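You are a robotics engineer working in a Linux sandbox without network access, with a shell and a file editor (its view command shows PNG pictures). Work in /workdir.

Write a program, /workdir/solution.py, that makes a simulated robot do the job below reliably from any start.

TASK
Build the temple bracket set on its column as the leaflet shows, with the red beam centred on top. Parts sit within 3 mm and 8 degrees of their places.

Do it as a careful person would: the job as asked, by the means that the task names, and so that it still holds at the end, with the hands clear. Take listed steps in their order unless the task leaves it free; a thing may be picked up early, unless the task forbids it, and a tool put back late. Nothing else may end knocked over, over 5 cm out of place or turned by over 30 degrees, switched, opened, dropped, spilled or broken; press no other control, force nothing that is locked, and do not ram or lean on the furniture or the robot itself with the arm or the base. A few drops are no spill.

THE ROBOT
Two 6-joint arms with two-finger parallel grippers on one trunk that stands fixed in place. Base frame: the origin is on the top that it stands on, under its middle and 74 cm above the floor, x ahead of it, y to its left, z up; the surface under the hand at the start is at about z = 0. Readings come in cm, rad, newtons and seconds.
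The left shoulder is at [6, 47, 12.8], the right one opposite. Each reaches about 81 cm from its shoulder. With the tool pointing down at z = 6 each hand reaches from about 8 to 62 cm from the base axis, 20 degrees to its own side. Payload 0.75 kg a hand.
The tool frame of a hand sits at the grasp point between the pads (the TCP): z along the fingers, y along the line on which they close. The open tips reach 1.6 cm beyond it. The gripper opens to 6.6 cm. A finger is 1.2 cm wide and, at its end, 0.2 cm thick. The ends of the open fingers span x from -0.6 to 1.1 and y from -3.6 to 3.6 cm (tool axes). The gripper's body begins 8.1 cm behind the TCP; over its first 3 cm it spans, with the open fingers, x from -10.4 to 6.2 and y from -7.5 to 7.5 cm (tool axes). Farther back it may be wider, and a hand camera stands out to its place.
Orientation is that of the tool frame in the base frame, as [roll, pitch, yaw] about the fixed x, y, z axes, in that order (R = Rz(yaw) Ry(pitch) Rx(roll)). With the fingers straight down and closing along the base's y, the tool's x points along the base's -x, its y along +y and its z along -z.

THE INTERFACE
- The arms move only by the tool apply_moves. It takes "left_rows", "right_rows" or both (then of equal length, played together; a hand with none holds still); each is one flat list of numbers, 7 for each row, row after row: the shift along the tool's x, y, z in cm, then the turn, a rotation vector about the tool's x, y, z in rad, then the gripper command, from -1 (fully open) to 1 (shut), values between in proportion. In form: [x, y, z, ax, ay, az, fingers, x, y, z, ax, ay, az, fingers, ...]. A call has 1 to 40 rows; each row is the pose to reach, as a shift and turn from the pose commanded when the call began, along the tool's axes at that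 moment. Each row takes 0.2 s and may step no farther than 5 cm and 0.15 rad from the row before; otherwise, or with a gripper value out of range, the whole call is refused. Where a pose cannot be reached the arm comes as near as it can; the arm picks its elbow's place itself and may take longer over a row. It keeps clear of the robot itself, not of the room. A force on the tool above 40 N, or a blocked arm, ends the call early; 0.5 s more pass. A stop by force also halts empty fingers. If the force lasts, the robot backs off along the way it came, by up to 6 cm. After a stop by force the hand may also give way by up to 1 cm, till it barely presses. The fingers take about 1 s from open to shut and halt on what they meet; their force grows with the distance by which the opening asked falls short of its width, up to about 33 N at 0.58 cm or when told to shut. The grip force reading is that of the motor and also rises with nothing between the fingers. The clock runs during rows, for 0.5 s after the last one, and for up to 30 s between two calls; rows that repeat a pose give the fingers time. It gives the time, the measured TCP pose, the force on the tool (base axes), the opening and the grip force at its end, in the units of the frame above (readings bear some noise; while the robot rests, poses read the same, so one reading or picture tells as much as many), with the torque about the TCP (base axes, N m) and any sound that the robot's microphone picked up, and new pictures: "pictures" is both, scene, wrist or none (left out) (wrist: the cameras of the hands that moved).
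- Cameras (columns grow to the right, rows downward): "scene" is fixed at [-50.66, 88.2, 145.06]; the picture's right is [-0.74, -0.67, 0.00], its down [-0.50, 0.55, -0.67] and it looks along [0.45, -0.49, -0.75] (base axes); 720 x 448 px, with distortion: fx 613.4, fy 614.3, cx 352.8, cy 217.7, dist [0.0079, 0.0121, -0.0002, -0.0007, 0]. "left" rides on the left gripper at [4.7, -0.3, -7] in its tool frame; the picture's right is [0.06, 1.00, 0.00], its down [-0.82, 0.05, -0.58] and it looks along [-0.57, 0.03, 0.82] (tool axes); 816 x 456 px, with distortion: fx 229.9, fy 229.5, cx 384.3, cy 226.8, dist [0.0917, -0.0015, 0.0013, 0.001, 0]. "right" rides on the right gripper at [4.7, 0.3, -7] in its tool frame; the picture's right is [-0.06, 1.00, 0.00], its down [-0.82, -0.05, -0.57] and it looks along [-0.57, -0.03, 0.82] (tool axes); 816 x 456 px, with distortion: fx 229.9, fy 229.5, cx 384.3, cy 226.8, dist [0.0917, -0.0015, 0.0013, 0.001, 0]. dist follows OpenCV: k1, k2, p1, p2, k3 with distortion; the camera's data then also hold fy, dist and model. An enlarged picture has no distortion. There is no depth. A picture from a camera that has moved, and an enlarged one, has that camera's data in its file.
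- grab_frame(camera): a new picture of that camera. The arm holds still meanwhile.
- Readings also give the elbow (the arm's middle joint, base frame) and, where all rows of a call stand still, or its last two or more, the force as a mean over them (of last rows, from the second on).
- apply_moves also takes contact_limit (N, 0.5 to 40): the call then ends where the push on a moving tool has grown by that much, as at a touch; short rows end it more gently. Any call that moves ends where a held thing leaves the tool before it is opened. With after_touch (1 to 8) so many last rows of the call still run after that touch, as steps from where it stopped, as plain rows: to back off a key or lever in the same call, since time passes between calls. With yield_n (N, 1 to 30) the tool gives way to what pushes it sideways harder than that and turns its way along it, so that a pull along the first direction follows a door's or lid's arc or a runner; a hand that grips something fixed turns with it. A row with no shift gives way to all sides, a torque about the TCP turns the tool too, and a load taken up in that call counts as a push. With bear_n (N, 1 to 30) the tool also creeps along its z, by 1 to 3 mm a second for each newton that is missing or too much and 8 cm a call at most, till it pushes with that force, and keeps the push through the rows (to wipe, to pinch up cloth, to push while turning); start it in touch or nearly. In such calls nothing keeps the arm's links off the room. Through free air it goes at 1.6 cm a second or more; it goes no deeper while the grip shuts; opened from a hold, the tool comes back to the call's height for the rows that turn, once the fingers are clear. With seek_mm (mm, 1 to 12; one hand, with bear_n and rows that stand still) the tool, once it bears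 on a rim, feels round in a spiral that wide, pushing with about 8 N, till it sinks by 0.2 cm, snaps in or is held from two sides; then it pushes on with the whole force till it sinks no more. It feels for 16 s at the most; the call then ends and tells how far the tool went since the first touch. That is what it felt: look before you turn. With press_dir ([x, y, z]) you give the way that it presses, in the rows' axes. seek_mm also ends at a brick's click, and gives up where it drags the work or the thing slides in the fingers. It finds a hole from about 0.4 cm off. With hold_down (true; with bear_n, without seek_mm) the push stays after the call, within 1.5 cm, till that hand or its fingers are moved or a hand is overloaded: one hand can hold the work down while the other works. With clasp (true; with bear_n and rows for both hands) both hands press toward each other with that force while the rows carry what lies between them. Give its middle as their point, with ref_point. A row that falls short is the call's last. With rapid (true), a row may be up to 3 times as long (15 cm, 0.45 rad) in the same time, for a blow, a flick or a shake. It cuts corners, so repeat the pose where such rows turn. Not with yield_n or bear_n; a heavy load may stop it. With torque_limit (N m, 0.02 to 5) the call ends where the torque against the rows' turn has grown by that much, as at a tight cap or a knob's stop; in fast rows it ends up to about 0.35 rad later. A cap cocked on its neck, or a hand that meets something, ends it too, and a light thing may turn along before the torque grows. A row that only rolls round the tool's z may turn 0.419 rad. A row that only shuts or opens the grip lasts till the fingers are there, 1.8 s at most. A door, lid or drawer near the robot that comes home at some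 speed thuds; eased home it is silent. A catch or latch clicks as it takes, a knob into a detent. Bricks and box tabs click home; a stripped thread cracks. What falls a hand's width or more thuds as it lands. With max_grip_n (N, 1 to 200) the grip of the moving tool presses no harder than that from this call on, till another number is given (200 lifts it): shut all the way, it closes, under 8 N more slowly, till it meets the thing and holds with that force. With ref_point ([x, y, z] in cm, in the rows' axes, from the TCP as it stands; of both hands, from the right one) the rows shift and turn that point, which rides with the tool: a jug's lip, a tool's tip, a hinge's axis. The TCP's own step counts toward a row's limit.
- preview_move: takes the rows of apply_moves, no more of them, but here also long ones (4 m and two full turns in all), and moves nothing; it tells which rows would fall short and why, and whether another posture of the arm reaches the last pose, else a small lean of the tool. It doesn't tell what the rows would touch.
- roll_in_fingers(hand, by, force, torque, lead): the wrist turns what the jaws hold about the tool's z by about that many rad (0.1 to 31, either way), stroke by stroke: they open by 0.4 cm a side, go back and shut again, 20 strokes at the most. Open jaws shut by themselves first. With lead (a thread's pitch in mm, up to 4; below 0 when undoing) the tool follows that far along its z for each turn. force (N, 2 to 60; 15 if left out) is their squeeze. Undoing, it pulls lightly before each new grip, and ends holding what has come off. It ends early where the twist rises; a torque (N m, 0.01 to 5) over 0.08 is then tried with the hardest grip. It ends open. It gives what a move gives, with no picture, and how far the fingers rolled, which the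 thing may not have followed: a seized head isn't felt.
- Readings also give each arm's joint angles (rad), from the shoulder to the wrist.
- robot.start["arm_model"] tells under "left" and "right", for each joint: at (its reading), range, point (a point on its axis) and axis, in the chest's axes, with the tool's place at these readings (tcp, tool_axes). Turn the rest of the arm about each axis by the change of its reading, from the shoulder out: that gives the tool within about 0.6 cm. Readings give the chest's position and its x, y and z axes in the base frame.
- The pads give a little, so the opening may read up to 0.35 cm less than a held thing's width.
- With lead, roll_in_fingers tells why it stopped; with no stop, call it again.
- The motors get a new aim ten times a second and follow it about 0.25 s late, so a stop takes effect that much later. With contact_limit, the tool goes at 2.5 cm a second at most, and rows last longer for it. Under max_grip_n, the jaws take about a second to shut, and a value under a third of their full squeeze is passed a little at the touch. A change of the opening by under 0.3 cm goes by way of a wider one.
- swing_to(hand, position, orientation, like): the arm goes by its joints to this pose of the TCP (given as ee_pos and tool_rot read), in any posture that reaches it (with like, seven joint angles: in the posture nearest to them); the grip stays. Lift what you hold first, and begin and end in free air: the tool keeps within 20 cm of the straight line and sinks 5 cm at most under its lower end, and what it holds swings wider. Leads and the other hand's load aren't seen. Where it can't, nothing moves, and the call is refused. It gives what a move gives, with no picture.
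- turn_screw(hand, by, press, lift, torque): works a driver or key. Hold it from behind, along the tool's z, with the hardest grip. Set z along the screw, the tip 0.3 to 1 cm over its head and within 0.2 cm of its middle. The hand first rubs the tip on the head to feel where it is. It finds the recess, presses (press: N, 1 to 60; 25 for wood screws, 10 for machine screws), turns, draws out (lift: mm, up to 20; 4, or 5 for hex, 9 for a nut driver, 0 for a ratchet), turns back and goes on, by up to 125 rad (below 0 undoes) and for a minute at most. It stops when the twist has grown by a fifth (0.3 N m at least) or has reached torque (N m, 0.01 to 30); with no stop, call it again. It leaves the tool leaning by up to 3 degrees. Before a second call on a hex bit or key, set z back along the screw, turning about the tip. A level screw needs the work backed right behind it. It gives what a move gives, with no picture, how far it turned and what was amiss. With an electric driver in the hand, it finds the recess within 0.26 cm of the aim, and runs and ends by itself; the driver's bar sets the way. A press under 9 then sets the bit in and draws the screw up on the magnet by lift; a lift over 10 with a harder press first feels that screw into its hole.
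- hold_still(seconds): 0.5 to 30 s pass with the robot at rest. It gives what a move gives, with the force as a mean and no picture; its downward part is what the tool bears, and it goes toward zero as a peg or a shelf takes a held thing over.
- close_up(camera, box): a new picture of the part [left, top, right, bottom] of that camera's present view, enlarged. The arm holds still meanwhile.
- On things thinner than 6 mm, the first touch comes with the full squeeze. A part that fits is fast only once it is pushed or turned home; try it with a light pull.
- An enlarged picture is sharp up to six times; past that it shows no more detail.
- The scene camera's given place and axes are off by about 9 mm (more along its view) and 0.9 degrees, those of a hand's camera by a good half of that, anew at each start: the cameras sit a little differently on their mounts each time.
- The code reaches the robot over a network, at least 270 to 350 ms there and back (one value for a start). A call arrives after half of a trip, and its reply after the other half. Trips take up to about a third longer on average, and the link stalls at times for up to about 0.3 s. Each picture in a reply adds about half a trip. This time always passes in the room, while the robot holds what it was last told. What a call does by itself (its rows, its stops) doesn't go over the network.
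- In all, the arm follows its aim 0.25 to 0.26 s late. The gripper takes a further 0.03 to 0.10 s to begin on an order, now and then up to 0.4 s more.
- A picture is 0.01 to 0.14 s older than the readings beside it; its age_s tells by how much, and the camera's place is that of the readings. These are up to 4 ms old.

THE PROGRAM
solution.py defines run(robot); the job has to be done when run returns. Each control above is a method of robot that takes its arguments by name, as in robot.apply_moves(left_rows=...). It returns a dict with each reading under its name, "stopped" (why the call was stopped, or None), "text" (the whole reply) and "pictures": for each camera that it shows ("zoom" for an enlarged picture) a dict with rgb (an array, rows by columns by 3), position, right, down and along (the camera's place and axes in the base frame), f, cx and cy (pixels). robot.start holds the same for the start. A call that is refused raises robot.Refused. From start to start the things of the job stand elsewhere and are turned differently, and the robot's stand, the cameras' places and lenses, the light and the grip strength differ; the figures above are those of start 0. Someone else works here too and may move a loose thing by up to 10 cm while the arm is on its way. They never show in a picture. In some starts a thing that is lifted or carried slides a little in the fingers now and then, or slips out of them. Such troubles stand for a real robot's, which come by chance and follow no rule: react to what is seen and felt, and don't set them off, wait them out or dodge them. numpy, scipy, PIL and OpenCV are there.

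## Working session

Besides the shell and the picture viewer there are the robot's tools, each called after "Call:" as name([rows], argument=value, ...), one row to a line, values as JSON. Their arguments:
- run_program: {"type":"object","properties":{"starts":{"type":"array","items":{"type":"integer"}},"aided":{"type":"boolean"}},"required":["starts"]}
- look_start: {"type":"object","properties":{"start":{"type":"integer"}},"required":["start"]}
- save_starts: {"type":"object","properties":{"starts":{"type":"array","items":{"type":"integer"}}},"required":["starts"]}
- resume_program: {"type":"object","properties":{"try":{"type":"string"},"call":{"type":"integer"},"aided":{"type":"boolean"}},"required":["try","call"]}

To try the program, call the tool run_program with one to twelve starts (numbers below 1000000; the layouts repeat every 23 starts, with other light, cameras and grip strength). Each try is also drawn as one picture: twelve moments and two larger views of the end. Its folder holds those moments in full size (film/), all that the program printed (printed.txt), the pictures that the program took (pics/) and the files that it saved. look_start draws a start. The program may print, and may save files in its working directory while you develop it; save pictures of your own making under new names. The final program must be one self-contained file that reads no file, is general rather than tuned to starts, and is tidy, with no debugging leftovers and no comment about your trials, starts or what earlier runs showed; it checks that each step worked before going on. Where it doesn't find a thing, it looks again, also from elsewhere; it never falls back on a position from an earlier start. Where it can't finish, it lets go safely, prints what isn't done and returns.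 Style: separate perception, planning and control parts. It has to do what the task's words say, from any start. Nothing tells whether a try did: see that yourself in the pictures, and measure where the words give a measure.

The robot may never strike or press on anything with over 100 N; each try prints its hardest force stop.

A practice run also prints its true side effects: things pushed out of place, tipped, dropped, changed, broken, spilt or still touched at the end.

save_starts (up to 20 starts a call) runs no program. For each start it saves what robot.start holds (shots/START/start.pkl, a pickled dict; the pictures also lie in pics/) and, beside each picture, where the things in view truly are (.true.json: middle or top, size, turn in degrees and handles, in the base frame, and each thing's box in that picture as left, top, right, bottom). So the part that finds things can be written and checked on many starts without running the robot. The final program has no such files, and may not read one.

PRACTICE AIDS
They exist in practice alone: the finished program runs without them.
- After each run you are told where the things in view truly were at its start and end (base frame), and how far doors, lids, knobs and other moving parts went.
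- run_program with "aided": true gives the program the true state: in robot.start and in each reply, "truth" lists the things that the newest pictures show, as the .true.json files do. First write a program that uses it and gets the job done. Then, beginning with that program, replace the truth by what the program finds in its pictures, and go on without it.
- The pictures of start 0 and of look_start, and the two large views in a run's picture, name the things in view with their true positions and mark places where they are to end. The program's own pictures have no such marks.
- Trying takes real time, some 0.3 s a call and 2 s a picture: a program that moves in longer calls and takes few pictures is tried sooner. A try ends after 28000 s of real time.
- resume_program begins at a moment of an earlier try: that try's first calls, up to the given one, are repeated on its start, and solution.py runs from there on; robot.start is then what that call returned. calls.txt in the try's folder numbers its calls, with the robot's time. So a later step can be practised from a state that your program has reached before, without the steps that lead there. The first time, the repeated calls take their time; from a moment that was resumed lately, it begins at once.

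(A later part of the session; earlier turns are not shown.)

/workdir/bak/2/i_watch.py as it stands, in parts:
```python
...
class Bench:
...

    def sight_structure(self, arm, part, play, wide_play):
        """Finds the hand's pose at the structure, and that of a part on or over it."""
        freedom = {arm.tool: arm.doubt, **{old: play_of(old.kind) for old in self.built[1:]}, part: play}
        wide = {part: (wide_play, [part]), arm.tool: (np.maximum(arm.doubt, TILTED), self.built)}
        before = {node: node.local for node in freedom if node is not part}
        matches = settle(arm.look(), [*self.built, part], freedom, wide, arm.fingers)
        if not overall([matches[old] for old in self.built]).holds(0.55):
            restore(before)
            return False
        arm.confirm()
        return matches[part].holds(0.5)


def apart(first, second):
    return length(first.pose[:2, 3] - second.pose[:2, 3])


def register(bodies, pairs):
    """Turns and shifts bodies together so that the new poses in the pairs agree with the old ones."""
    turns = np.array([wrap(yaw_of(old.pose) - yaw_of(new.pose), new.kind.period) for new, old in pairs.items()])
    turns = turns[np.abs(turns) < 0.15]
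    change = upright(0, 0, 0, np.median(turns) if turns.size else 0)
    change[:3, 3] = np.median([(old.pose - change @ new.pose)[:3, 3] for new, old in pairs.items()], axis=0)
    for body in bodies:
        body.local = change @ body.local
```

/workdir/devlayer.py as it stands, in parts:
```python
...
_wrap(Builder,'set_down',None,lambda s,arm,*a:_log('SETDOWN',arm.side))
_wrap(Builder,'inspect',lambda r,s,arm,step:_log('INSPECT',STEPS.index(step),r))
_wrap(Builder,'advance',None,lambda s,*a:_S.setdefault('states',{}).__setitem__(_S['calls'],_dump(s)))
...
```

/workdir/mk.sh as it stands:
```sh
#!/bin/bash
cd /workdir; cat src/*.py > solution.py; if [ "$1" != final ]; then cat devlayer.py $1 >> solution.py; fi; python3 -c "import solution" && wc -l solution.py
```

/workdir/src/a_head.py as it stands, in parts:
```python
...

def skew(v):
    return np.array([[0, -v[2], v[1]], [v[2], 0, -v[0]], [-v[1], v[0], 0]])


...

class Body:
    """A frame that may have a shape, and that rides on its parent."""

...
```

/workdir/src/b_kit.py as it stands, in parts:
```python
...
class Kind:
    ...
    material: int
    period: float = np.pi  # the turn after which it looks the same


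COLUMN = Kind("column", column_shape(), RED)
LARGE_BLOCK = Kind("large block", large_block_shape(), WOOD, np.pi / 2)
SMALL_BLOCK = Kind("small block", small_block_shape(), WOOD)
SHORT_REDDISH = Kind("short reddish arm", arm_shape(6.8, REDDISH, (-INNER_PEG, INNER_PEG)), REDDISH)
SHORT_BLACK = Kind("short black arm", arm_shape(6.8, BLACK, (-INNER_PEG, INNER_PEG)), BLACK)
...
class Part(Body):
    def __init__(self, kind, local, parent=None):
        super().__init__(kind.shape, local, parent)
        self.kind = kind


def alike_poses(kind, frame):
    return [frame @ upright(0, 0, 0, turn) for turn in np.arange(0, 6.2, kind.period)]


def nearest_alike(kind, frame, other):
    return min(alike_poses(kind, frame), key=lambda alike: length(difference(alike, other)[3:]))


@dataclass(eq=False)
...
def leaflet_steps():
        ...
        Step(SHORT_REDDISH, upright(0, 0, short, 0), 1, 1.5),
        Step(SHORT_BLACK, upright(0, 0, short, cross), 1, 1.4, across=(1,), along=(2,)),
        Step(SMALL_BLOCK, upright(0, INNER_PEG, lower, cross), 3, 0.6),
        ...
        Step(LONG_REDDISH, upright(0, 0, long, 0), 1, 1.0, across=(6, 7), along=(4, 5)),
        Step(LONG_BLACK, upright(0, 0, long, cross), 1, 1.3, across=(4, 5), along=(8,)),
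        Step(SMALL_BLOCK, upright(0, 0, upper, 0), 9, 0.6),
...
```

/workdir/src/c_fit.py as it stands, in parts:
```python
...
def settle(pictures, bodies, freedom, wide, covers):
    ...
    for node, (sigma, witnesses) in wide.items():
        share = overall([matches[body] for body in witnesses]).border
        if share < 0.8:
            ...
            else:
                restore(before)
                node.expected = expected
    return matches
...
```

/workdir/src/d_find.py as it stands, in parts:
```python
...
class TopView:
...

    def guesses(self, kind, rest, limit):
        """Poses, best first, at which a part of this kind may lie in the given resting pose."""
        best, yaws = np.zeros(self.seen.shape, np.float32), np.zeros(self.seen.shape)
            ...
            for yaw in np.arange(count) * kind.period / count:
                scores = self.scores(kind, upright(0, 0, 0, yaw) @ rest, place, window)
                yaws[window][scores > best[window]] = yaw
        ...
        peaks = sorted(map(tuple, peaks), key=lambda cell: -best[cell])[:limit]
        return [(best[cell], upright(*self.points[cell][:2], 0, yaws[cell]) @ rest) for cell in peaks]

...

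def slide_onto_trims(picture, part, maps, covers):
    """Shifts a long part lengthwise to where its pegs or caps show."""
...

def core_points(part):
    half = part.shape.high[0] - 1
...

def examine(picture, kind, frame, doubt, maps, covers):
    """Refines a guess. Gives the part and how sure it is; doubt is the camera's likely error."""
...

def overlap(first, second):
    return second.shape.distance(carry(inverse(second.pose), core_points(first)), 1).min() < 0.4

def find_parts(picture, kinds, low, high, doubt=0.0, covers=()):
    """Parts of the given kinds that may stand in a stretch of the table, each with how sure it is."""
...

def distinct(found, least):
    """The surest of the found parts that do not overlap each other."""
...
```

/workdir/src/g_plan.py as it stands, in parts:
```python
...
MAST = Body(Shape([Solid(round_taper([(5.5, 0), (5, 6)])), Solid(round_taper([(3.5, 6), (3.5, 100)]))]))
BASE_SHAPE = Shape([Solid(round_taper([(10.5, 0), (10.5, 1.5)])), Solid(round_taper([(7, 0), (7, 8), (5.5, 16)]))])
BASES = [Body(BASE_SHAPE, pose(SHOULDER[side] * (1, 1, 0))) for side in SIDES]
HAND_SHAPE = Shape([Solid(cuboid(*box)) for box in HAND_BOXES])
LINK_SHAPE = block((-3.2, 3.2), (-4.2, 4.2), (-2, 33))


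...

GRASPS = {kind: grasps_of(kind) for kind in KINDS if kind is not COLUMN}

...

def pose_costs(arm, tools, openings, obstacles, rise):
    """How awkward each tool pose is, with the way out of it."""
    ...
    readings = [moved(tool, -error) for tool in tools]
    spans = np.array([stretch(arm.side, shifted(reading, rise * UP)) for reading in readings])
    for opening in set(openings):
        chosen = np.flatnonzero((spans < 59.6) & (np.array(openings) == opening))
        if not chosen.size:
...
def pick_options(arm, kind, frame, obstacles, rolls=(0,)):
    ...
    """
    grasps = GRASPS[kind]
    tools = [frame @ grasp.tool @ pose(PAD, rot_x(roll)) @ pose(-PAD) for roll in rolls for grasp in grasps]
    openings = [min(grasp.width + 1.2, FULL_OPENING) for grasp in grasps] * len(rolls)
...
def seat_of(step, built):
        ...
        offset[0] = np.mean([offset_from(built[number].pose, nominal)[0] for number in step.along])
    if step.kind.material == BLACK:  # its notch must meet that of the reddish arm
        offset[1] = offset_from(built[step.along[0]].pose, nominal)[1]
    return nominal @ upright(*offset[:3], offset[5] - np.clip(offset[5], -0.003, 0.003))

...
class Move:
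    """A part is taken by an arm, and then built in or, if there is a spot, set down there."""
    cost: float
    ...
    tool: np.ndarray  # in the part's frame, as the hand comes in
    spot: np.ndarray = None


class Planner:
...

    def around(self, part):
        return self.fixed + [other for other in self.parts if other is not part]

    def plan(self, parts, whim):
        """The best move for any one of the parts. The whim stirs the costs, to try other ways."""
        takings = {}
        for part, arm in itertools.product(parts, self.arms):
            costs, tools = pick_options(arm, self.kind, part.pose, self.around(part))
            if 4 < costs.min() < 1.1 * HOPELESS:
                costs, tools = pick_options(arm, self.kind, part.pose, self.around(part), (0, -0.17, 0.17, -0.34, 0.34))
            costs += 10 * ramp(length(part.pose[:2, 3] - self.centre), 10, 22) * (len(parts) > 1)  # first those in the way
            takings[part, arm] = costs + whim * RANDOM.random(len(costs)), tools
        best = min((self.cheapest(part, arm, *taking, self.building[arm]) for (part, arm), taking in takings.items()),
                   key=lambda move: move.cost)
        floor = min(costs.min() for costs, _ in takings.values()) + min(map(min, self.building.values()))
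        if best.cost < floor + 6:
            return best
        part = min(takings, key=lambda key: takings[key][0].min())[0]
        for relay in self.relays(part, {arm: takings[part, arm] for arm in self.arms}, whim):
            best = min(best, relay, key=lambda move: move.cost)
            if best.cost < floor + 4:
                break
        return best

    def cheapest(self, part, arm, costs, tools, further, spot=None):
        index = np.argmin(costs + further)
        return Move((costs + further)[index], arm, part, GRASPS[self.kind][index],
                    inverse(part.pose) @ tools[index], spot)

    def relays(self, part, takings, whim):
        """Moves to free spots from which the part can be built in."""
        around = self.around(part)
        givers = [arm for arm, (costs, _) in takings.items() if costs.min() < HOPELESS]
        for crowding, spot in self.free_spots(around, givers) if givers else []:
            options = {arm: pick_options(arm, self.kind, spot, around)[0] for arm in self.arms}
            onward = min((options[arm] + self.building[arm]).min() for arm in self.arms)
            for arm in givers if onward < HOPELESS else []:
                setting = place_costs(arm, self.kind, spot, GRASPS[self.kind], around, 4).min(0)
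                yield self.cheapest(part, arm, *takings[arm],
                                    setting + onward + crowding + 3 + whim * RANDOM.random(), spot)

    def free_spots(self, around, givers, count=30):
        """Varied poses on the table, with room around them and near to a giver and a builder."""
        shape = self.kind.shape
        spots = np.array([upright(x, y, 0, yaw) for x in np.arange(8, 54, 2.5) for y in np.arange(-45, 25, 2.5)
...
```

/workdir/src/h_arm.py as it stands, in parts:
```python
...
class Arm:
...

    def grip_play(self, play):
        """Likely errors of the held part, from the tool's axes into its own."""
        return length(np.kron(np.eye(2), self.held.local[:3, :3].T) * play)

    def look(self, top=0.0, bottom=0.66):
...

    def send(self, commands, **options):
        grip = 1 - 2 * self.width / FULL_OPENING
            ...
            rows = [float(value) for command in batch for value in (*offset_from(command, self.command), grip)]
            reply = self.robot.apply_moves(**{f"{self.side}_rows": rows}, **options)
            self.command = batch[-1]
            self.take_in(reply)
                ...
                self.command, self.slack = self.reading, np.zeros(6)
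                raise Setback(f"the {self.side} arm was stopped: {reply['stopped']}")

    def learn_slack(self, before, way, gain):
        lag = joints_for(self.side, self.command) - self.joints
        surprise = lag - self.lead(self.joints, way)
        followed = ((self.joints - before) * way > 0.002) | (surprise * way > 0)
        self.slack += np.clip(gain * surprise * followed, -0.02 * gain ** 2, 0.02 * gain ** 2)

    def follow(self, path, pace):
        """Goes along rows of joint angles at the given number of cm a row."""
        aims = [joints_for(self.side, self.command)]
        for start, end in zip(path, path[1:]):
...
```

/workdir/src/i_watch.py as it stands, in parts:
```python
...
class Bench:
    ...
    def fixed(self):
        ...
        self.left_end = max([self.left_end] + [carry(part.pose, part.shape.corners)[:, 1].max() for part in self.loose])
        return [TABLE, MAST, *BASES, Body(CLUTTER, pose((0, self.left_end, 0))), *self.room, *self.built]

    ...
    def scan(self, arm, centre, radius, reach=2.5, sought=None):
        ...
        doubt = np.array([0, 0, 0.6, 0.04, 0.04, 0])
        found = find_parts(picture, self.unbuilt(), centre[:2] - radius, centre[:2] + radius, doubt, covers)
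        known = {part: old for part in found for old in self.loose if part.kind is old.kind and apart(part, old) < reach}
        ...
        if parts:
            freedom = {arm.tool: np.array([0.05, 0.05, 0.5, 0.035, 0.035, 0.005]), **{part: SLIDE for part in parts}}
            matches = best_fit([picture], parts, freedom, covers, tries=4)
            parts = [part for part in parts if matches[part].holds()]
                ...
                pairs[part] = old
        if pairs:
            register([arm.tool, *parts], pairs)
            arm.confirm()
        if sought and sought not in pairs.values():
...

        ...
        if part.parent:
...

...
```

View /workdir/v/a.png

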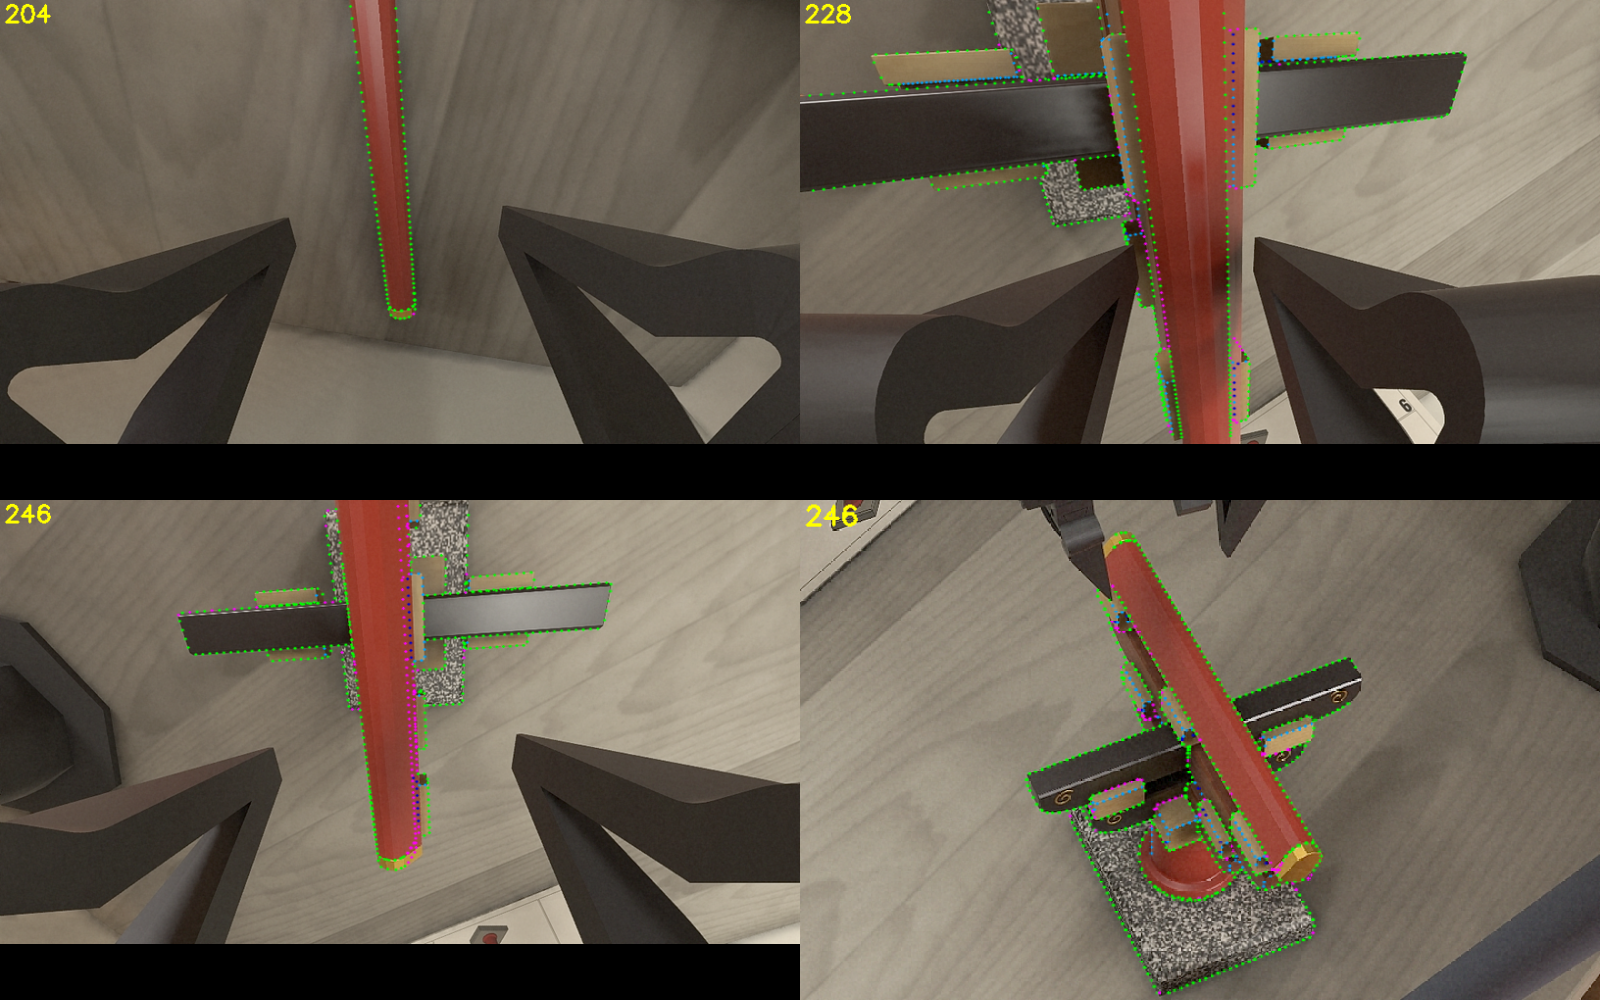

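```bash
cd /workdir && cp -r src bak/3 && python3 - <<'E'
from ed import *
# ---------- geometry
rep('a','''def skew(v):
    return np.array([[0, -v[2], v[1]], [v[2], 0, -v[0]], [-v[1], v[0], 0]])
''','''def in_own_axes(frame, play):
    """Likely errors along and about the axes of a frame's parent, taken into the frame's own."""
    return length(np.kron(np.eye(2), frame[:3, :3].T) * play)
''')
rep('a','''class Body:
''','''def resting(shape, rotation):
    """The pose in which a shape, turned so, touches the table with its middle over the origin."""
    corners = shape.corners @ rotation.T
    return pose(-(corners.min(0) + corners.max(0) * (1, 1, 0)) / (2, 2, 1), rotation)


class Body:
''')
# ---------- kit
rep('b','''    period: float = np.pi  # the turn after which it looks the same
''','''    period: float = np.pi  # the turn after which it looks the same
    falls: tuple = ((np.pi / 2, 0, 0),)  # the turns after which it lies still when it has fallen over
''')
rep('b','''column_shape(), RED)
LARGE_BLOCK = Kind("large block", large_block_shape(), WOOD, np.pi / 2)
SMALL_BLOCK = Kind("small block", small_block_shape(), WOOD)
''','''column_shape(), RED, np.pi, ())
LARGE_BLOCK = Kind("large block", large_block_shape(), WOOD, np.pi / 2, ((np.pi, 0, 0), (np.pi / 2, 0, 0), (1, 0, 0)))
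SMALL_BLOCK = Kind("small block", small_block_shape(), WOOD, np.pi,
                   ((np.pi, 0, 0), (np.pi / 2, 0, 0), (0, np.pi / 2, 0), (1.12, 0, 0), (0, 1.12, 0)))
''')
rep('b','''        self.kind = kind

''','''        self.kind = kind

    @property
    def middle(self):
        return carry(self.pose, (self.shape.low + self.shape.high) / 2)


def fallen(frame):
    return tilt_of(frame) > 0.8

''')
rep('b','cross), 1, 1.4, across','cross), 1, ARM_HEIGHT, across')
rep('b','cross), 1, 1.3, across','cross), 1, ARM_HEIGHT, across')
# ---------- fit
sec('c','''        share = overall([matches[body] for body in witnesses]).border''','''            else:
                restore(before)''','''        near = overall([matches[body] for body in witnesses])
        if near.border < 0.8:
            before, expected = {node: node.local for node in freedom}, node.expected
            best_fit(pictures, bodies, {node: sigma}, covers, 10, witnesses=witnesses)
            node.expected = None if expected is None else node.local
            farther = best_fit(pictures, bodies, freedom, covers, 1)
            far = overall([farther[body] for body in witnesses])
            if far.border * min(far.samples / max(near.samples, 1), 1) > near.border + 0.05:
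                matches = farther
''')
# ---------- find
sec('d','def slide_onto_trims','def core_points','''def trim_shift(picture, part, maps, covers):
    """How far a long part must slide lengthwise for its pegs or caps to show."""
    shifts = np.arange(-4, 4.1, 0.25)
    shares = [trim_share(picture, Part(part.kind, part.pose @ pose((shift, 0, 0))), maps, covers) for shift in shifts]
    return shifts[np.argmax(uniform_filter1d(shares, 3) + shares - 0.03 * np.abs(shifts))]


''')
sec('d','def examine','def overlap','''def examine(picture, kind, frame, rest, doubt, maps, covers):
    """Refines a guess. Gives its merit, how sure it is and the part; doubt is the camera's likely error."""
    stand = Body(None, frame)
    part = Part(kind, rest, stand)
    freedom = {stand: SLIDE + doubt}
    weight = 1.0
    if kind is COLUMN:
        fit([picture], [part], {stand: 2 * SLIDE + doubt}, covers, 3)
        yaw, clearness = foot_yaw(picture, part, covers)
        stand.local = upright(*stand.local[:2, 3], 0, yaw)
        weight = ramp(clearness, 0, 0.15)
    match = fit([picture], [part], freedom, covers, 3)[part]
    if kind is not COLUMN and match.border > 0.3 and trim_share(picture, part, maps, covers) < 0.8:
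        stand.local = stand.local @ pose((trim_shift(picture, part, maps, covers), 0, 0))
        match = fit([picture], [part], freedom, covers, 3)[part]
    details = ramp(match.folds, -0.1, 0.45) if kind.material == WOOD else trim_share(picture, part, maps, covers)
    weight *= ramp(match.samples, 5, 20) * ramp(share_in_view(picture, part, covers), -1.5, 1)
    eye = picture.camera.pose[:3, 3]
    ray = carry(stand.pose, 1.5 * UP) - eye
    stand.local = upright(*(eye + ray * (1.5 - eye[2]) / ray[2])[:2], 0, yaw_of(stand.pose))
    part.attach(None)
    merit = match.border + (match.folds if kind.material == WOOD else 0.3 * details)
    return merit, weight * details * match.border, part


def identify(picture, kind, frame, *setting):
    """The part that best explains a guess, standing or fallen over, and how sure it is."""
    def best(turns, falls):
        return max((examine(picture, kind, frame @ upright(0, 0, 0, turn), resting(kind.shape, rot(fall)), *setting)
                    for turn in turns for fall in falls), key=lambda option: option[0])

    merit, sureness, part = best((0, np.pi / 2) if kind is SMALL_BLOCK else (0,), [(0, 0, 0)])
    if kind.falls and 0.15 < sureness < 0.95:
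        other = best(np.arange(0, 6, np.pi / 4 if kind.material == WOOD else np.pi), kind.falls)
        if other[0] > merit + 0.05:
            merit, sureness, part = other
    return part, sureness


''')
sec('d','def find_parts','def distinct','''def find_parts(picture, kinds, low, high, doubt=0.0, covers=(), hints=()):
    """Parts of the given kinds that may lie in a stretch of the table, each with how sure it is.
    Glare can hide a part's colour, so the places of the hints are examined in any case."""
    view = TopView(picture, low, high, covers=covers)
    maps = colour_maps(picture)
    found = {}
    for kind in kinds:
        guesses = view.guesses(kind, 12 if kind is SMALL_BLOCK else 4)
        guesses += [(1, upright(*hint.middle[:2], 0, yaw_of(hint.pose)) @ pose((0, aside, 0)))
                    for hint in hints if hint.kind is kind for aside in (0, -1, 1, -2, 2)]
        for score, frame in guesses:
            if not any(sureness > 0.9 and overlap(Part(kind, frame), other) for other, sureness in found.items()):
                part, sureness = identify(picture, kind, frame, doubt, maps, covers)
                found[part] = sureness * ramp(score, 0, 0.35)
    return found


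''')
rep('d','''    def guesses(self, kind, rest, limit):
        """Poses, best first, at which a part of this kind may lie in the given resting pose."""''','''    def guesses(self, kind, limit):
        """Scores and poses, best first, at which a part of this kind may lie."""''')
rep('d','upright(0, 0, 0, yaw) @ rest, place','upright(0, 0, 0, yaw), place')
rep('d','yaws[cell]) @ rest)','yaws[cell]))')
# ---------- plan
rep('g','''BASE_SHAPE = Shape([Solid(round_taper([(10.5, 0), (10.5, 1.5)])), Solid(round_taper([(7, 0), (7, 8), (5.5, 16)]))])
BASES = [Body(BASE_SHAPE, pose(SHOULDER[side] * (1, 1, 0))) for side in SIDES]
''','''BASE_SHAPE = Shape([Solid(round_taper([(10.5, 0), (10.5, 1.5)])), Solid(round_taper([(7, 0), (7, 8), (5.5, 16)]))])
BERTH_SHAPE = Shape([Solid(round_taper([(13, 0), (13, 5)])), Solid(round_taper([(10.5, 6), (5.5, 15)]))])
BASES = [Body(BASE_SHAPE, pose(SHOULDER[side] * (1, 1, 0))) for side in SIDES]
BERTHS = [Body(BERTH_SHAPE, base.pose) for base in BASES]  # the robot keeps its hands this far off its bases
''')
sec('g','GRASPS = {kind','def pose_costs','''def righting_grasps_of(kind):
    """Grips on a part that has fallen over. A block is taken with the hand leaning toward its top,
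    so that leaning the other way rights it. A long part is taken by its top and its underside."""
    if kind.material == WOOD:
        height, width = 1.6 if kind is LARGE_BLOCK else 1.15, 2 * kind.shape.high[1]
        return [Grasp(upright(0, 0, height, turn) @ pose(rotation=rot_y(lean) @ DOWN) @ pose(-PAD),
                      width, 15 * abs(lean), False)
                for turn in np.arange(4) * np.pi / 2 for lean in np.radians(np.arange(-175, 181, 5))]
    width = min(kind.shape.high[2], ARM_HEIGHT)
    return [Grasp(upright(0, 0, width / 2, flip) @ pose((along, 0, 0), rot_x(roll) @ rot_y(lean) @ DOWN)
                  @ pose(-PAD - (0, 0, 0.1)), width, (lean / 0.4) ** 2, False)
            for flip in (0, np.pi) for along in (-2.8, 2.8) for roll in (-np.pi / 2, np.pi / 2)
            for lean in np.radians(np.arange(-40, 41, 10))]


GRASPS = {kind: grasps_of(kind) for kind in KINDS if kind is not COLUMN}
RIGHTING_GRASPS = {kind: righting_grasps_of(kind) for kind in GRASPS}


def grasps_at(kind, frame):
    return (RIGHTING_GRASPS if fallen(frame) else GRASPS)[kind]


def way_out(tool, rise):
    """The poses through which a hand leaves a part: up along the pads' faces, then back."""
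    upward = UP - tool[2, 1] * tool[:3, 1]
    raised = shifted(tool, rise * upward)
    return raised, shifted(raised @ pose((0, 0, -5)), upward)


''')
rep('g','''    spans = np.array([stretch(arm.side, shifted(reading, rise * UP)) for reading in readings])
''','''    spans = np.array([stretch(arm.side, shifted(reading, rise * UP)) for reading in readings])
    possible = (spans < 59.6) & (np.array(tools)[:, 2, 2] < -0.5)
''')
rep('g','np.flatnonzero((spans < 59.6) & ','np.flatnonzero(possible & ')
rep('g','''    grasps = GRASPS[kind]
    tools = [frame @''','''    grasps = grasps_at(kind, frame)
    tools = [frame @''')
rep('g','''    if step.kind.material == BLACK:  # its notch must meet that of the reddish arm
        offset[1] = offset_from(built[step.along[0]].pose, nominal)[1]
''','')
rep('g','''    """A part is taken by an arm, and then built in or, if there is a spot, set down there."""''','''    """A part is taken by an arm. If there is a spot, it is to be set down there."""''')
sec('g','    def around(self, part):','''        shape = self.kind.shape''','''    def around(self, part):
        return self.fixed + [other for other in self.parts if other is not part]

    def plan(self, parts, whim):
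        """The best move for any one of the parts. The whim stirs the costs, to try other ways."""
        parts = [part for part in parts if fallen(part.pose)] or parts
        takings = {}
        for part, arm in itertools.product(parts, self.arms):
            costs, tools = pick_options(arm, self.kind, part.pose, self.around(part))
            if 4 < costs.min() < 1.3 * HOPELESS:
                costs, tools = pick_options(arm, self.kind, part.pose, self.around(part), (0, -0.17, 0.17, -0.34, 0.34))
            costs += 10 * ramp(length(part.pose[:2, 3] - self.centre), 10, 22) * (len(parts) > 1)  # first those in the way
            takings[part, arm] = costs + whim * RANDOM.random(len(costs)), tools
        best = min((self.cheapest(part, arm, *taking, self.further(arm, part.pose))
                    for (part, arm), taking in takings.items()), key=lambda move: move.cost)
        floor = min(costs.min() for costs, _ in takings.values()) + min(map(min, self.building.values()))
        if best.cost < floor + 6:
            return best
        part = min(takings, key=lambda key: takings[key][0].min())[0]
        for relay in self.relays(part, {arm: takings[part, arm] for arm in self.arms}, whim):
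            best = min(best, relay, key=lambda move: move.cost)
            if best.cost < floor + 4:
                break
        return best

    def cheapest(self, part, arm, costs, tools, further, spot=None):
        index = np.argmin(costs + further)
        return Move((costs + further)[index], arm, part, grasps_at(self.kind, part.pose)[index],
                    inverse(part.pose) @ tools[index], spot)

    def further(self, arm, frame):
        return 0 if fallen(frame) else self.building[arm]

    def onward(self, spot, around):
        """The cost of going on with a part that has been set down at a spot."""
        return min((pick_options(arm, self.kind, spot, around)[0] + self.further(arm, spot)).min() for arm in self.arms)

    def relays(self, part, takings, whim):
        """Moves to free spots from which the part can be built in."""
        around = self.around(part)
        givers = [arm for arm, (costs, _) in takings.items() if costs.min() < HOPELESS]
        for crowding, spot in self.free_spots(around, givers) if givers else []:
            onward = self.onward(spot, around)
            for arm in givers if onward < HOPELESS else []:
                setting = place_costs(arm, self.kind, spot, GRASPS[self.kind], around, 4).min(0)
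                yield self.cheapest(part, arm, *takings[arm],
                                    setting + onward + crowding + 3 + whim * RANDOM.random(), spot)

    def spot_for_held(self, arm):
        """Where the part in a hand is best set down, as nearly upright as the hand can lean."""
        hanging = DOWN @ arm.held.local[:3, :3]
        axis = np.cross(hanging[:, 2], UP)
        tilt = np.arctan2(length(axis), hanging[2, 2])
        righting = min(tilt, 0.7) if self.kind.material == WOOD else tilt * (not arm.holds_sideways())
        rest = resting(self.kind.shape, rot(axis * righting / (length(axis) + 1e-9)) @ hanging)
        around, options = self.around(arm.held), []
        for crowding, stand in self.free_spots(around, [arm]):
            for spot in (stand @ rest, stand @ upright(0, 0, 0, np.pi) @ rest):
                options.append((crowding + place_costs(arm, self.kind, spot, [arm.grasp()], around, 4).min(), spot))
        cost, spot = min(sorted(options, key=lambda option: option[0])[:16],
                         key=lambda option: option[0] + 0.5 * min(self.onward(option[1], around), HOPELESS))
        return spot if cost < HOPELESS else None

    def handover(self, giver):
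        """A pose in the air for a part held sideways, and the move by which the other hand takes it there."""
        part, taker = giver.held, next(arm for arm in self.arms if arm is not giver)
        frames = [upright(*RANDOM.uniform((12, -12, 7, 0), (46, 12, 30, 2 * np.pi)))
                  @ pose(rotation=rot_x(RANDOM.choice((-1, 1)) * RANDOM.uniform(0.7, 0.87))) for _ in range(1200)]
        frames = [frame for frame in frames if frame[:2, 2] @ SHOULDER[taker.side][:2] > 22]
        tools = [frame @ inverse(part.local) for frame in frames]
        costs = pose_costs(giver, tools, [FULL_OPENING] * len(tools), self.around(part), 3)
        costs += 0.1 * np.array(frames)[:, 2, 3]
        costs += HOPELESS * (clearance(carry_all(tools, giver.outline_points()), self.around(part)).min(1) < 3)
        grasps = [grasp for grasp in GRASPS[self.kind] if not grasp.builds]
        options = []
        for index in np.argsort(costs)[:25]:
            hand = [Body(body.shape, tools[index] @ inverse(giver.tool.pose) @ body.pose)
                    for body in (giver.tool, *giver.fingers)]
            taking = pose_costs(taker, [frames[index] @ grasp.tool for grasp in grasps], [4.0] * len(grasps),
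                                self.around(part) + hand, 3) + [grasp.cost for grasp in grasps]
            grasp = grasps[taking.argmin()]
            options.append((frames[index], Move(costs[index] + taking.min(), taker, part, grasp, grasp.tool)))
        return min(options, key=lambda option: option[1].cost)

    def free_spots(self, around, givers, count=30):
        """Varied poses on the table, with room around them and near to a giver and a builder."""
''')
# ---------- arm
rep('h','''    def grip_play(self, play):
        """Likely errors of the held part, from the tool's axes into its own."""
        return length(np.kron(np.eye(2), self.held.local[:3, :3].T) * play)
''','''    def grasp(self):
        return Grasp(inverse(self.held.local), self.opening, 0, True)

    def holds_sideways(self):
        return abs(self.held.local[1, 2]) > 0.7
''')
rep('h','''            reply = self.robot.apply_moves(**{f"{self.side}_rows": rows}, **options)
''','''            reply = self.robot.apply_moves(**{f"{self.side}_rows": rows})
''')
rep('h','def send(self, commands, **options):','def send(self, commands):')
rep('h','''                raise Setback(f"the {self.side} arm was stopped: {reply['stopped']}")
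''','''                raise Setback(f"the {self.side} arm was stopped: {reply['stopped']}")
            if "out of reach" in reply["text"]:
                self.anchor(reply)

    def anchor(self, reply):
        """After rows that fell short the commanded pose is unknown; this sets it to the read one."""
        self.command = self.reading
        self.take_in(self.robot.swing_to(hand=self.side, position=reply[f"{self.side}_ee_pos"],
                                         orientation=reply[f"{self.side}_tool_rot"],
                                         like=reply[f"{self.side}_joint angles"]))
''')
# ---------- watch
rep('i','[TABLE, MAST, *BASES, Body(CLUTTER','[TABLE, MAST, *BERTHS, Body(CLUTTER')
sec('i','''        found = find_parts(picture, self.unbuilt(), centre[:2] - radius''','''        known = ''','''        found = find_parts(picture, self.unbuilt(), centre[:2] - radius, centre[:2] + radius, doubt, covers,
                           [sought] if sought else [])
''')
rep('i','''            freedom = {arm.tool: np.array([0.05, 0.05, 0.5, 0.035, 0.035, 0.005]), **{part: SLIDE for part in parts}}
''','''            freedom = {part: in_own_axes(part.pose, SLIDE) for part in parts}
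            freedom[arm.tool] = np.array([0.05, 0.05, 0.5, 0.035, 0.035, 0.005])
''')
rep('i','''        if pairs:
            register([arm.tool, *parts], pairs)
''','''        unmoved = {part: old for part, old in pairs.items() if length(turn_between(part, old)[:2]) < 0.1}
        if unmoved:
            register([arm.tool, *parts], unmoved)
''')
sec('i','    def sight(self, arm, part):','    def side_picture','''    def sight(self, arm, part):
        """Finds the hand's pose over a part that it is about to take."""
        if part.rides_on(self.built[0]):
            return self.sight_structure(arm, part, play_of(part.kind), UNKNOWN_SEAT)
        others = [other for other in self.loose if other is not part and apart(other, part) < 14]
        picture, covers, before = arm.look(), self.robot_bodies() + self.built, arm.tool.local
        doubt = arm.doubt * (2 if part.parent else 1)
        best_fit([picture], [part], {arm.tool: doubt}, covers, 8)
        if fit([picture], [part], {arm.tool: doubt / 2}, covers + others)[part].holds():
            arm.confirm()
            return True
        arm.tool.local = before
        return False

    def sight_held(self, arm):
        """Finds the held part's pose in the hand."""
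        part = arm.held
        play, wide_play = grip_plays(part)
        return settle([arm.look()], [part], {part: play}, {part: (wide_play, [part])}, arm.fingers)[part].holds(0.5)

''')
sec('i','    def sight_structure',None,'''    def sight_structure(self, arm, part, play, wide_play):
        """Finds the hand's pose at the structure, and that of a part on or over it.
        The hand's camera alone will do for a held block; all else is seen from the side as well."""
        bodies, pictures, covers = [*self.built, part], [arm.look()], arm.fingers
        freedom = {arm.tool: arm.doubt, **{old: play_of(old.kind) for old in self.built[1:]}, part: play}
        before = {node: node.local for node in freedom}
        matches = settle(pictures, bodies, freedom, {arm.tool: (np.maximum(arm.doubt, TILTED), self.built)}, covers)
        if not overall([matches[old] for old in self.built]).holds(0.55):
            restore(before)
            return False
        if part is not arm.held or part.kind.material != WOOD:
            pictures.append(self.side_picture(bodies))
            freedom[self.side_camera.parent] = SIDE_VIEW / 6
            covers = self.robot_bodies()
        freedom[arm.tool] = np.minimum(arm.doubt, TILTED / 3)
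        matches = settle(pictures, bodies, freedom, {part: (wide_play, [part])}, covers)
        arm.confirm()
        return matches[part].holds(0.5)

    def find_structure(self):
        """Finds the structure with the scene camera, in case it has been moved."""
        column, covers = self.built[0], self.robot_bodies()
        picture, before = self.scene_picture(carry(column.pose, round_taper([(19, 0), (22, 20)]))), column.local
        matches = settle([picture], self.built, {column: 2 * SLIDE}, {}, covers)
        for _ in range(150):
            if overall(matches.values()).holds(0.7, 40):
                break
            column.local = before @ upright(*RANDOM.uniform(-11, 11, 2), 0, RANDOM.normal(0, 0.3))
            fit([picture], self.built, {column: 4 * SLIDE}, covers)
            matches = fit([picture], self.built, {column: SLIDE}, covers)
        if not overall(matches.values()).holds(0.7, 40) or length(difference(column.local, before) * (1, 1, 1, 8, 8, 8)) < 1:
            column.local = before
        else:
            self.side_camera = None


def grip_plays(part):
    """How far a held part is likely to have shifted, and how far it may have slipped."""
    lengthwise = np.array([0.2 * (part.kind is BEAM), 0, 0, 0, 0, 0])  # its ends are out of sight when it is taken
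    return in_own_axes(part.local, IN_GRIP) + lengthwise, in_own_axes(part.local, SLIPPED)


def apart(first, second):
    return length((first.middle - second.middle)[:2])


def turn_between(first, second):
    return difference(second.pose, nearest_alike(first.kind, first.pose, second.pose))[3:]


def register(bodies, pairs):
    """Turns and shifts bodies together so that the new poses in the pairs agree with the old ones."""
    turns = np.array([turn_between(new, old)[2] for new, old in pairs.items()])
    turns = turns[np.abs(turns) < 0.15]
    change = upright(0, 0, 0, np.median(turns) if turns.size else 0)
    change[:2, 3] = np.median([old.middle - carry(change, new.middle) for new, old in pairs.items()], axis=0)[:2]
    for body in bodies:
        body.local = change @ body.local


''')
E
cat > /tmp/j.py <<'E'
class Joining:
    """Guides a held part into its seat by sight."""

    # Offsets from the seat at which the part is tried in turn.
    probes = [(0, 0), (0, 0), (0.07, 0), (-0.07, 0), (0, 0.07), (0, -0.07)]
    precision = np.array([0.07, 0.07])

    def __init__(self, bench, arm, step, choice):
        self.bench, self.arm, self.step, self.choice = bench, arm, step, choice
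        self.part = arm.held
        self.span = np.clip(self.part.shape.high[0], 2.5, 6)
        self.tolerance = np.r_[0.02, 0.02, 0.06, np.array([0.06, 0.06, 0.025]) / self.span]
        self.truing = False

    def seat(self):
        built = self.bench.built
        frame = built[0].pose @ self.step.place if self.truing else seat_of(self.step, built)
        return alike_poses(self.step.kind, frame)[self.choice]

    def offset(self):
        return offset_from(self.part.pose, self.seat())

    def height(self):
        return self.offset()[2]

    def pitch(self, height):
        return 0.0

    def above(self, height, probe=(0, 0)):
        return self.seat() @ pose((*probe, height), rot_y(self.pitch(height))) @ inverse(self.part.local)

    def observe(self):
        if not self.bench.sight_structure(self.arm, self.part, *grip_plays(self.part)):
            self.bench.find_structure()
            raise Setback(f"the {self.part.kind.name} and its seat do not show clearly")

    def nudge(self, height, probe=(0, 0)):
        self.arm.nudge(self.above(height, probe), self.part.pose[:3, 3], self.tolerance)
        self.observe()

    def line_up(self, probe):
        self.arm.slide_to(self.above(self.step.entry + 1.1, probe))
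        self.observe()
        for attempt in range(8):
            self.nudge(self.step.entry + 0.35, probe)
            offset = self.offset()
            miss = np.abs(offset[:2] - probe) + (0, self.span * abs(offset[5]) / 3)
            if (miss < self.precision + 0.008 * attempt).all():
                break

    def sink(self, height, enough, probe=(0, 0)):
        """Aims at a height. Tells whether the part has come down far enough."""
        for farther in (0, 0.12, 0.18):
            if self.height() >= enough:
                self.nudge(height - farther, probe)
        return self.height() < enough

    def enter(self, probe):
        self.line_up(probe)
        return self.sink(self.step.entry - 0.35, self.step.entry - 0.28, probe)

    def lower(self):
        hitches = 0
        while self.height() > 0.25 and hitches < 2:
            before = self.height()
            self.nudge(max(before - 0.55, 0.12))
            hitches += self.height() > before - 0.15
        return self.height() < 0.45

    def true_up(self):
        """Brings a seated long part into line with the column; the parts below follow within their play."""
        self.truing = True
        for allowed in np.arange(0.08, 0.15, 0.012):
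            along, aside, _, _, _, turn = np.abs(self.offset())
            if max(1.3 * along, aside + 0.7 * self.part.shape.high[0] * turn) > allowed or self.height() > 0.35:
                self.nudge(0.12)

    def join(self):
        self.observe()
        for probe in self.probes:
            if self.enter(probe) and self.lower():
                if self.part.kind.material != WOOD:
                    self.true_up()
                return
            self.arm.slide_to(shifted(self.arm.tool.pose, (self.step.entry + 1.2 - self.height()) * UP))
            self.observe()
        raise Setback(f"the {self.part.kind.name} does not go in")


class Lapping(Joining):
    """Joins a black arm to a reddish one. Their notches fit too closely to meet by sight alone.

    So the black arm first enters the notch below with its full section, which lines the two up.
    Tilted a little, it then slides lengthwise until the lower cheek of its own notch catches.
    """

    probes = [(0, 0), (0, 0), (-0.1, 0.08), (-0.1, -0.08)]
    precision = np.array([0.15, 0.1])

    def toward_hand(self):
        return np.sign(carry(inverse(self.part.local), PAD)[0])

    def pitch(self, height):
        return 0.075 * self.toward_hand() * ramp(height, 0.2, 1.0)

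    def enter(self, probe):
        way = self.toward_hand()
        notch = offset_from(self.bench.built[self.step.along[0]].pose, self.seat())[1]
        beside = (0.45 * way, notch + probe[1])
        self.line_up(beside)
        return (self.sink(2.1, 2.3, beside) and self.sink(1.6, 1.8, (0.35 * way, 0))
                and self.sink(1.25, 1.38, (0.22 * way, 0)) and self.sink(0.95, 1.05, ((probe[0] - 0.08) * way, 0)))


class Builder:
    def __init__(self, robot):
        self.troubles = (Setback, robot.Refused)
        self.arms = [Arm(robot, side) for side in SIDES]
        self.bench = Bench(robot, self.arms)
        self.unsettled = None  # a part left on the structure that is not known to be in its place
        self.move = None  # by which the held part was taken

    # ---- getting about

    def obstacles(self, arm):
        other = next(other for other in self.arms if other is not arm)
        return self.bench.fixed() + self.bench.loose + other.bodies() + [*filter(None, (other.held, self.unsettled))]

    def park(self, *arms):
        for arm in arms:
            if length(difference(arm.tool.pose, REST[arm.side]) * (1, 1, 1, 10, 10, 10)) > 4:
                arm.travel_to(REST[arm.side], self.obstacles(arm))

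    def go(self, arm, target):
        self.park(*(other for other in self.arms if other is not arm and not other.held))
        arm.expect_error_at(target)
        arm.travel_to(within_reach(arm, target), self.obstacles(arm))

    def withdraw(self, arm, rise):
        raised, back = way_out(arm.tool.pose, rise)
        arm.slide_to(within_reach(arm, raised))
        if not arm.held:
            arm.width = FULL_OPENING
        arm.slide_to(within_reach(arm, back), 3)

    def nearest_arm(self, point):
        return min(self.arms, key=lambda arm: length(point[:2] - SHOULDER[arm.side][:2]))

    def holder(self):
        return next((arm for arm in self.arms if arm.held), None)

    # ---- finding things

    def begin(self):
        """Finds the cameras, the room and the parts."""
        bench = self.bench
        for arm in self.arms:
            self.park(arm)
            if not bench.calibrate(arm):
                raise Setback(f"the {arm.side} camera does not show the fingers clearly")
        bench.survey()
        bench.measure_room()
        for column in [part for part in bench.loose if part.kind is COLUMN]:
            arm = self.nearest_arm(column.middle)
            self.go(arm, outlook(arm.side, *column.middle[:2], 19))
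            if bench.scan(arm, column.middle, 20, 7):
                bench.recentre(arm)
                bench.measure_room()
        self.search()
        bench.built = [part for part in bench.loose if part.kind is COLUMN]
        bench.loose.remove(*bench.built)

    def search(self):
        """Looks for missing parts with the hands' cameras."""
        for arm in self.arms:
            for x, y in LOOKOUTS[arm.side]:
                if self.bench.missing():
                    near_structure = any(length(part.middle[:2] - (x, y)) < 18 for part in self.bench.built[1:])
                    self.go(arm, outlook(arm.side, x, y, 26 if near_structure else 20))
                    self.bench.scan(arm, np.array([x, y]), 22)
        for kind in self.bench.missing():
            raise Setback(f"a {kind.name} is not to be seen")

    def look_around(self):
        self.park(*self.arms)
        self.bench.survey()
        self.search()

    # ---- handling parts

    def planner(self, step):
        return Planner(self.arms, self.bench.fixed(), self.bench.loose, step, seat_of(step, self.bench.built))

    def take(self, move):
        arm, part, giver = move.arm, move.part, self.holder()
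        if move.cost >= HOPELESS:
            raise Setback(f"the {part.kind.name} cannot be taken")
        planned = part.pose
        arm.width = FULL_OPENING
        self.go(arm, way_out(planned @ move.tool, 2.6)[1])
        if part.parent:
            self.require_sight(arm, part)
        else:
            self.bench.scan(arm, planned[:3, 3], 18, sought=part)
            if part not in self.bench.loose or length(difference(part.pose, planned) * (1, 1, 1, 8, 8, 8)) > 2:
                raise Setback(f"the {part.kind.name} is not where it was")
        self.straddle(move)
        self.close_on(move)
        if giver:
            giver.held = None
            giver.set_fingers(FULL_OPENING)
        self.withdraw(giver or arm, 2.6)

    def require_sight(self, arm, part):
        if not self.bench.sight(arm, part):
            raise Setback(f"the {part.kind.name} does not show under the hand")

    def straddle(self, move):
        """Brings the open fingers around the part, by sight."""
        arm, part = move.arm, move.part
        arm.width = min(move.grasp.width + 1.5, FULL_OPENING)
        arm.slide_to(way_out(part.pose @ move.tool, 2.6)[0], 2.5)
        self.require_sight(arm, part)
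        arm.slide_to(way_out(part.pose @ move.tool, 0.15)[0])
        for _ in range(4):
            self.require_sight(arm, part)
            grip = carry(arm.tool.pose, PAD)
            miss = np.abs(carry(part.pose @ move.tool, PAD) - grip).max()
            if 0.1 < miss < 1.5:
                arm.nudge(part.pose @ move.tool, grip, np.array([0.04, 0.04, 0.06, 0.02, 0.02, 0.015]))
            if miss < 0.3:
                return
        raise Setback(f"the hand does not get around the {part.kind.name}")

    def close_on(self, move):
        arm, part = move.arm, move.part
        seen = inverse(arm.tool.pose) @ part.pose
        arm.set_fingers(0)
        if abs(arm.opening - move.grasp.width + 0.05) > 0.35:
            arm.set_fingers(move.grasp.width + 1.5)
            raise Setback(f"the fingers did not close squarely on the {part.kind.name}")
        slip = difference(seen @ move.tool @ pose(PAD), pose(PAD)) * (1, 0, 1, 0, 1, 0)
        if part in self.bench.loose:
            self.bench.loose.remove(part)
        part.attach(arm.tool)
        part.expected = part.local = moved(pose(PAD), slip) @ pose(-PAD) @ inverse(move.grasp.tool)
        arm.held, self.unsettled, self.move = part, None, move

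    def require_held(self, arm):
        if not self.bench.sight_held(arm):
            raise Setback(f"the {arm.held.kind.name} does not show in the hand")

    def let_go(self, arm):
        part, arm.held = arm.held, None
        part.attach(None)
        arm.set_fingers(arm.opening + 0.9)
        return part

    def best_alike(self, arm, frame, obstacles):
        """Which of the alike poses at a place the held part is best brought to."""
        arm.expect_error_at(frame @ inverse(arm.held.local))
        costs = place_costs(arm, arm.held.kind, frame, [arm.grasp()], obstacles, 2)
        return costs.argmin()

    def set_down(self, arm, spot):
        part = arm.held
        if spot is None:
            raise Setback(f"there is no place to set the {part.kind.name} down")
        spot = alike_poses(part.kind, spot)[self.best_alike(arm, spot, self.bench.fixed() + self.bench.loose)]
        self.go(arm, shifted(spot, 5.5 * UP) @ inverse(part.local))
        self.bench.sight_held(arm)
        arm.slide_to(shifted(spot, 1.2 * UP) @ inverse(part.local), 2)
        arm.slide_to(shifted(spot, -0.4 * UP) @ inverse(part.local), 0.6)
        self.let_go(arm)
        part.local = spot if fallen(spot) else upright(*part.pose[:2, 3], 0, yaw_of(part.pose))
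        self.bench.loose.append(part)
        self.withdraw(arm, 2.6)
        if tilt_of(spot) > 0.05:
            self.bench.scan(arm, part.middle, 12, sought=part)

    def hand_over(self, giver, step):
        """Rights a long part by passing it to the other hand."""
        frame, move = self.planner(step).handover(giver)
        if move.cost < HOPELESS:
            self.go(giver, frame @ inverse(giver.held.local))
            self.require_held(giver)
        self.take(move)

    # ---- building

    def insert(self, arm, step):
        bench = self.bench
        choice = self.best_alike(arm, seat_of(step, bench.built), bench.fixed())
        joining = (Lapping if step.kind.material == BLACK else Joining)(bench, arm, step, choice)
        self.go(arm, joining.above(step.entry + 3.2))
        joining.join()
        offset = joining.offset()
        part = self.unsettled = self.let_go(arm)
        part.local = joining.seat() @ upright(*offset[:2], 0, offset[5])
        part.attach(bench.built[step.base])
        self.withdraw(arm, 2)
        self.inspect(arm, step)

    def inspect(self, arm, step):
        """Checks that the part just left on the structure sits in its place."""
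        part, bench = self.unsettled, self.bench
        if not bench.sight_structure(arm, part, 2 * play_of(part.kind), UNKNOWN_SEAT):
            self.unsettled = None
            raise Setback(f"the {part.kind.name} does not show on the structure")
        seat = seat_of(step, bench.built)
        offset = offset_from(nearest_alike(part.kind, part.pose, seat), seat)
        if (np.abs(offset) > (0.2, 0.2, 0.25, 0.08, 0.08, 0.12)).any():
            raise Setback(f"the {part.kind.name} does not sit right")
        part.expected = part.local = inverse(part.parent.pose) @ seat @ upright(*offset[:2], 0, offset[5])
        bench.built.append(part)
        self.unsettled = None

    def advance(self, step, setbacks):
        """Does the next thing that the step needs."""
        bench, arm = self.bench, self.holder()
        if step.kind is COLUMN:
            self.begin()
        elif arm:
            self.move.uses += 1
            if self.move.uses == 1 and self.move.spot is not None:
                self.set_down(arm, self.move.spot)
            elif self.move.uses <= 2 and self.move.spot is None and self.move.grasp.builds:
                self.insert(arm, step)
            elif self.move.uses <= 3 and arm.holds_sideways():
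                self.hand_over(arm, step)
            else:
                self.set_down(arm, self.planner(step).spot_for_held(arm))
        elif bench.missing() and not self.unsettled:
            self.look_around()
        else:
            parts = [self.unsettled] if self.unsettled else [part for part in bench.loose if part.kind is step.kind]
            self.take(self.planner(step).plan(parts, 1.5 * max(setbacks - 1, 0)))

    def get_clear(self):
        """After a setback: notes a part that has slipped out, and backs the hands off whatever they are near."""
        for arm in sorted(self.arms, key=lambda arm: arm.held is not None):
            if arm.held:
                arm.set_fingers(0)
                if arm.opening < min(self.move.grasp.width - 0.6, 2):
                    arm.held = None
            if clearance(carry(arm.tool.pose, arm.outline_points()), self.obstacles(arm)).min() < 1.5:
                self.withdraw(arm, 3)
            if not arm.held:
                arm.width = FULL_OPENING

    def attempt(self, action, *arguments):
        try:
            action(*arguments)
        except self.troubles as trouble:
            print(f"Setback: {trouble}")
            return False
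        return True

    def build(self):
        for number, step in enumerate(STEPS):
            setbacks = 0
            for _ in range(MOST_ACTIONS):
                if len(self.bench.built) == number and setbacks < MOST_SETBACKS:
                    if not self.attempt(self.advance, step, setbacks):
                        setbacks += 1
                        self.attempt(self.get_clear)
            if len(self.bench.built) == number:
                print("Not done: " + ", ".join(later.kind.name for later in STEPS[number:]))
                if arm := self.holder():
                    self.attempt(self.set_down, arm, self.planner(step).spot_for_held(arm))
                break
        for arm in self.arms:
            self.attempt(self.park, arm)


def run(robot):
    Builder(robot).build()
E
python3 - <<'E'
from ed import *
sec('j','class Joining:',None,open('/tmp/j.py').read())
sec('j','# Offsets from the seat at which a part is tried in turn.\nPROBES','def outlook','''MOST_ACTIONS, MOST_SETBACKS = 36, 10  # for one step


''')
rep('g','''    spot: np.ndarray = None
''','''    spot: np.ndarray = None
    uses: int = 0  # how often the hand has tried to go on with this grip
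''')
rep('devlayer.py',"lambda r,s,arm,step:_log('INSPECT',STEPS.index(step),r))","lambda r,s,arm,step:_log('INSPECT',STEPS.index(step),True,_v(offset_from(s.bench.built[-1].pose,s.bench.built[0].pose@step.place))))\n_wrap(Builder,'hand_over',None,lambda s,arm,*a:_log('HANDOVER',arm.side))\n_wrap(Arm,'anchor',None,lambda s,r:_log('ANCHOR',[l for l in r['text'].split('\\n') if 'of reach' in l]))")
rep('t_plan.py','*BASES','*BERTHS')
E
./mk.sh;  export OMP_NUM_THREADS=1 OPENBLAS_NUM_THREADS=1; (python3 t_plan.py $(seq 0 11) > o1.txt 2>&1 &) ; python3 t_plan.py $(seq 12 22) > o2.txt 2>&1; sleep 8; cat o1.txt o2.txt | awk '{o=$1;for(i=3;i<=NF;i++){if(match($i,/[:>][0-9]+/)&&substr($i,RSTART+1,RLENGTH-1)+0>12)o=o" "$i}print o}' | tr '\n' ';'
```

```text
2209 solution.py
0;1;2;3 R>13/10e;4 R:16/-40r10 R:112/-20;5;6;7;8 R:15/-40 R:13/-40;9 R:17/-40;10 L:102/-40;11;12;13;14 R:17/-20r10;15 L:100/-10;16;17 R>14/10e;18;19 L:15/-50r10;20;21;22;
```

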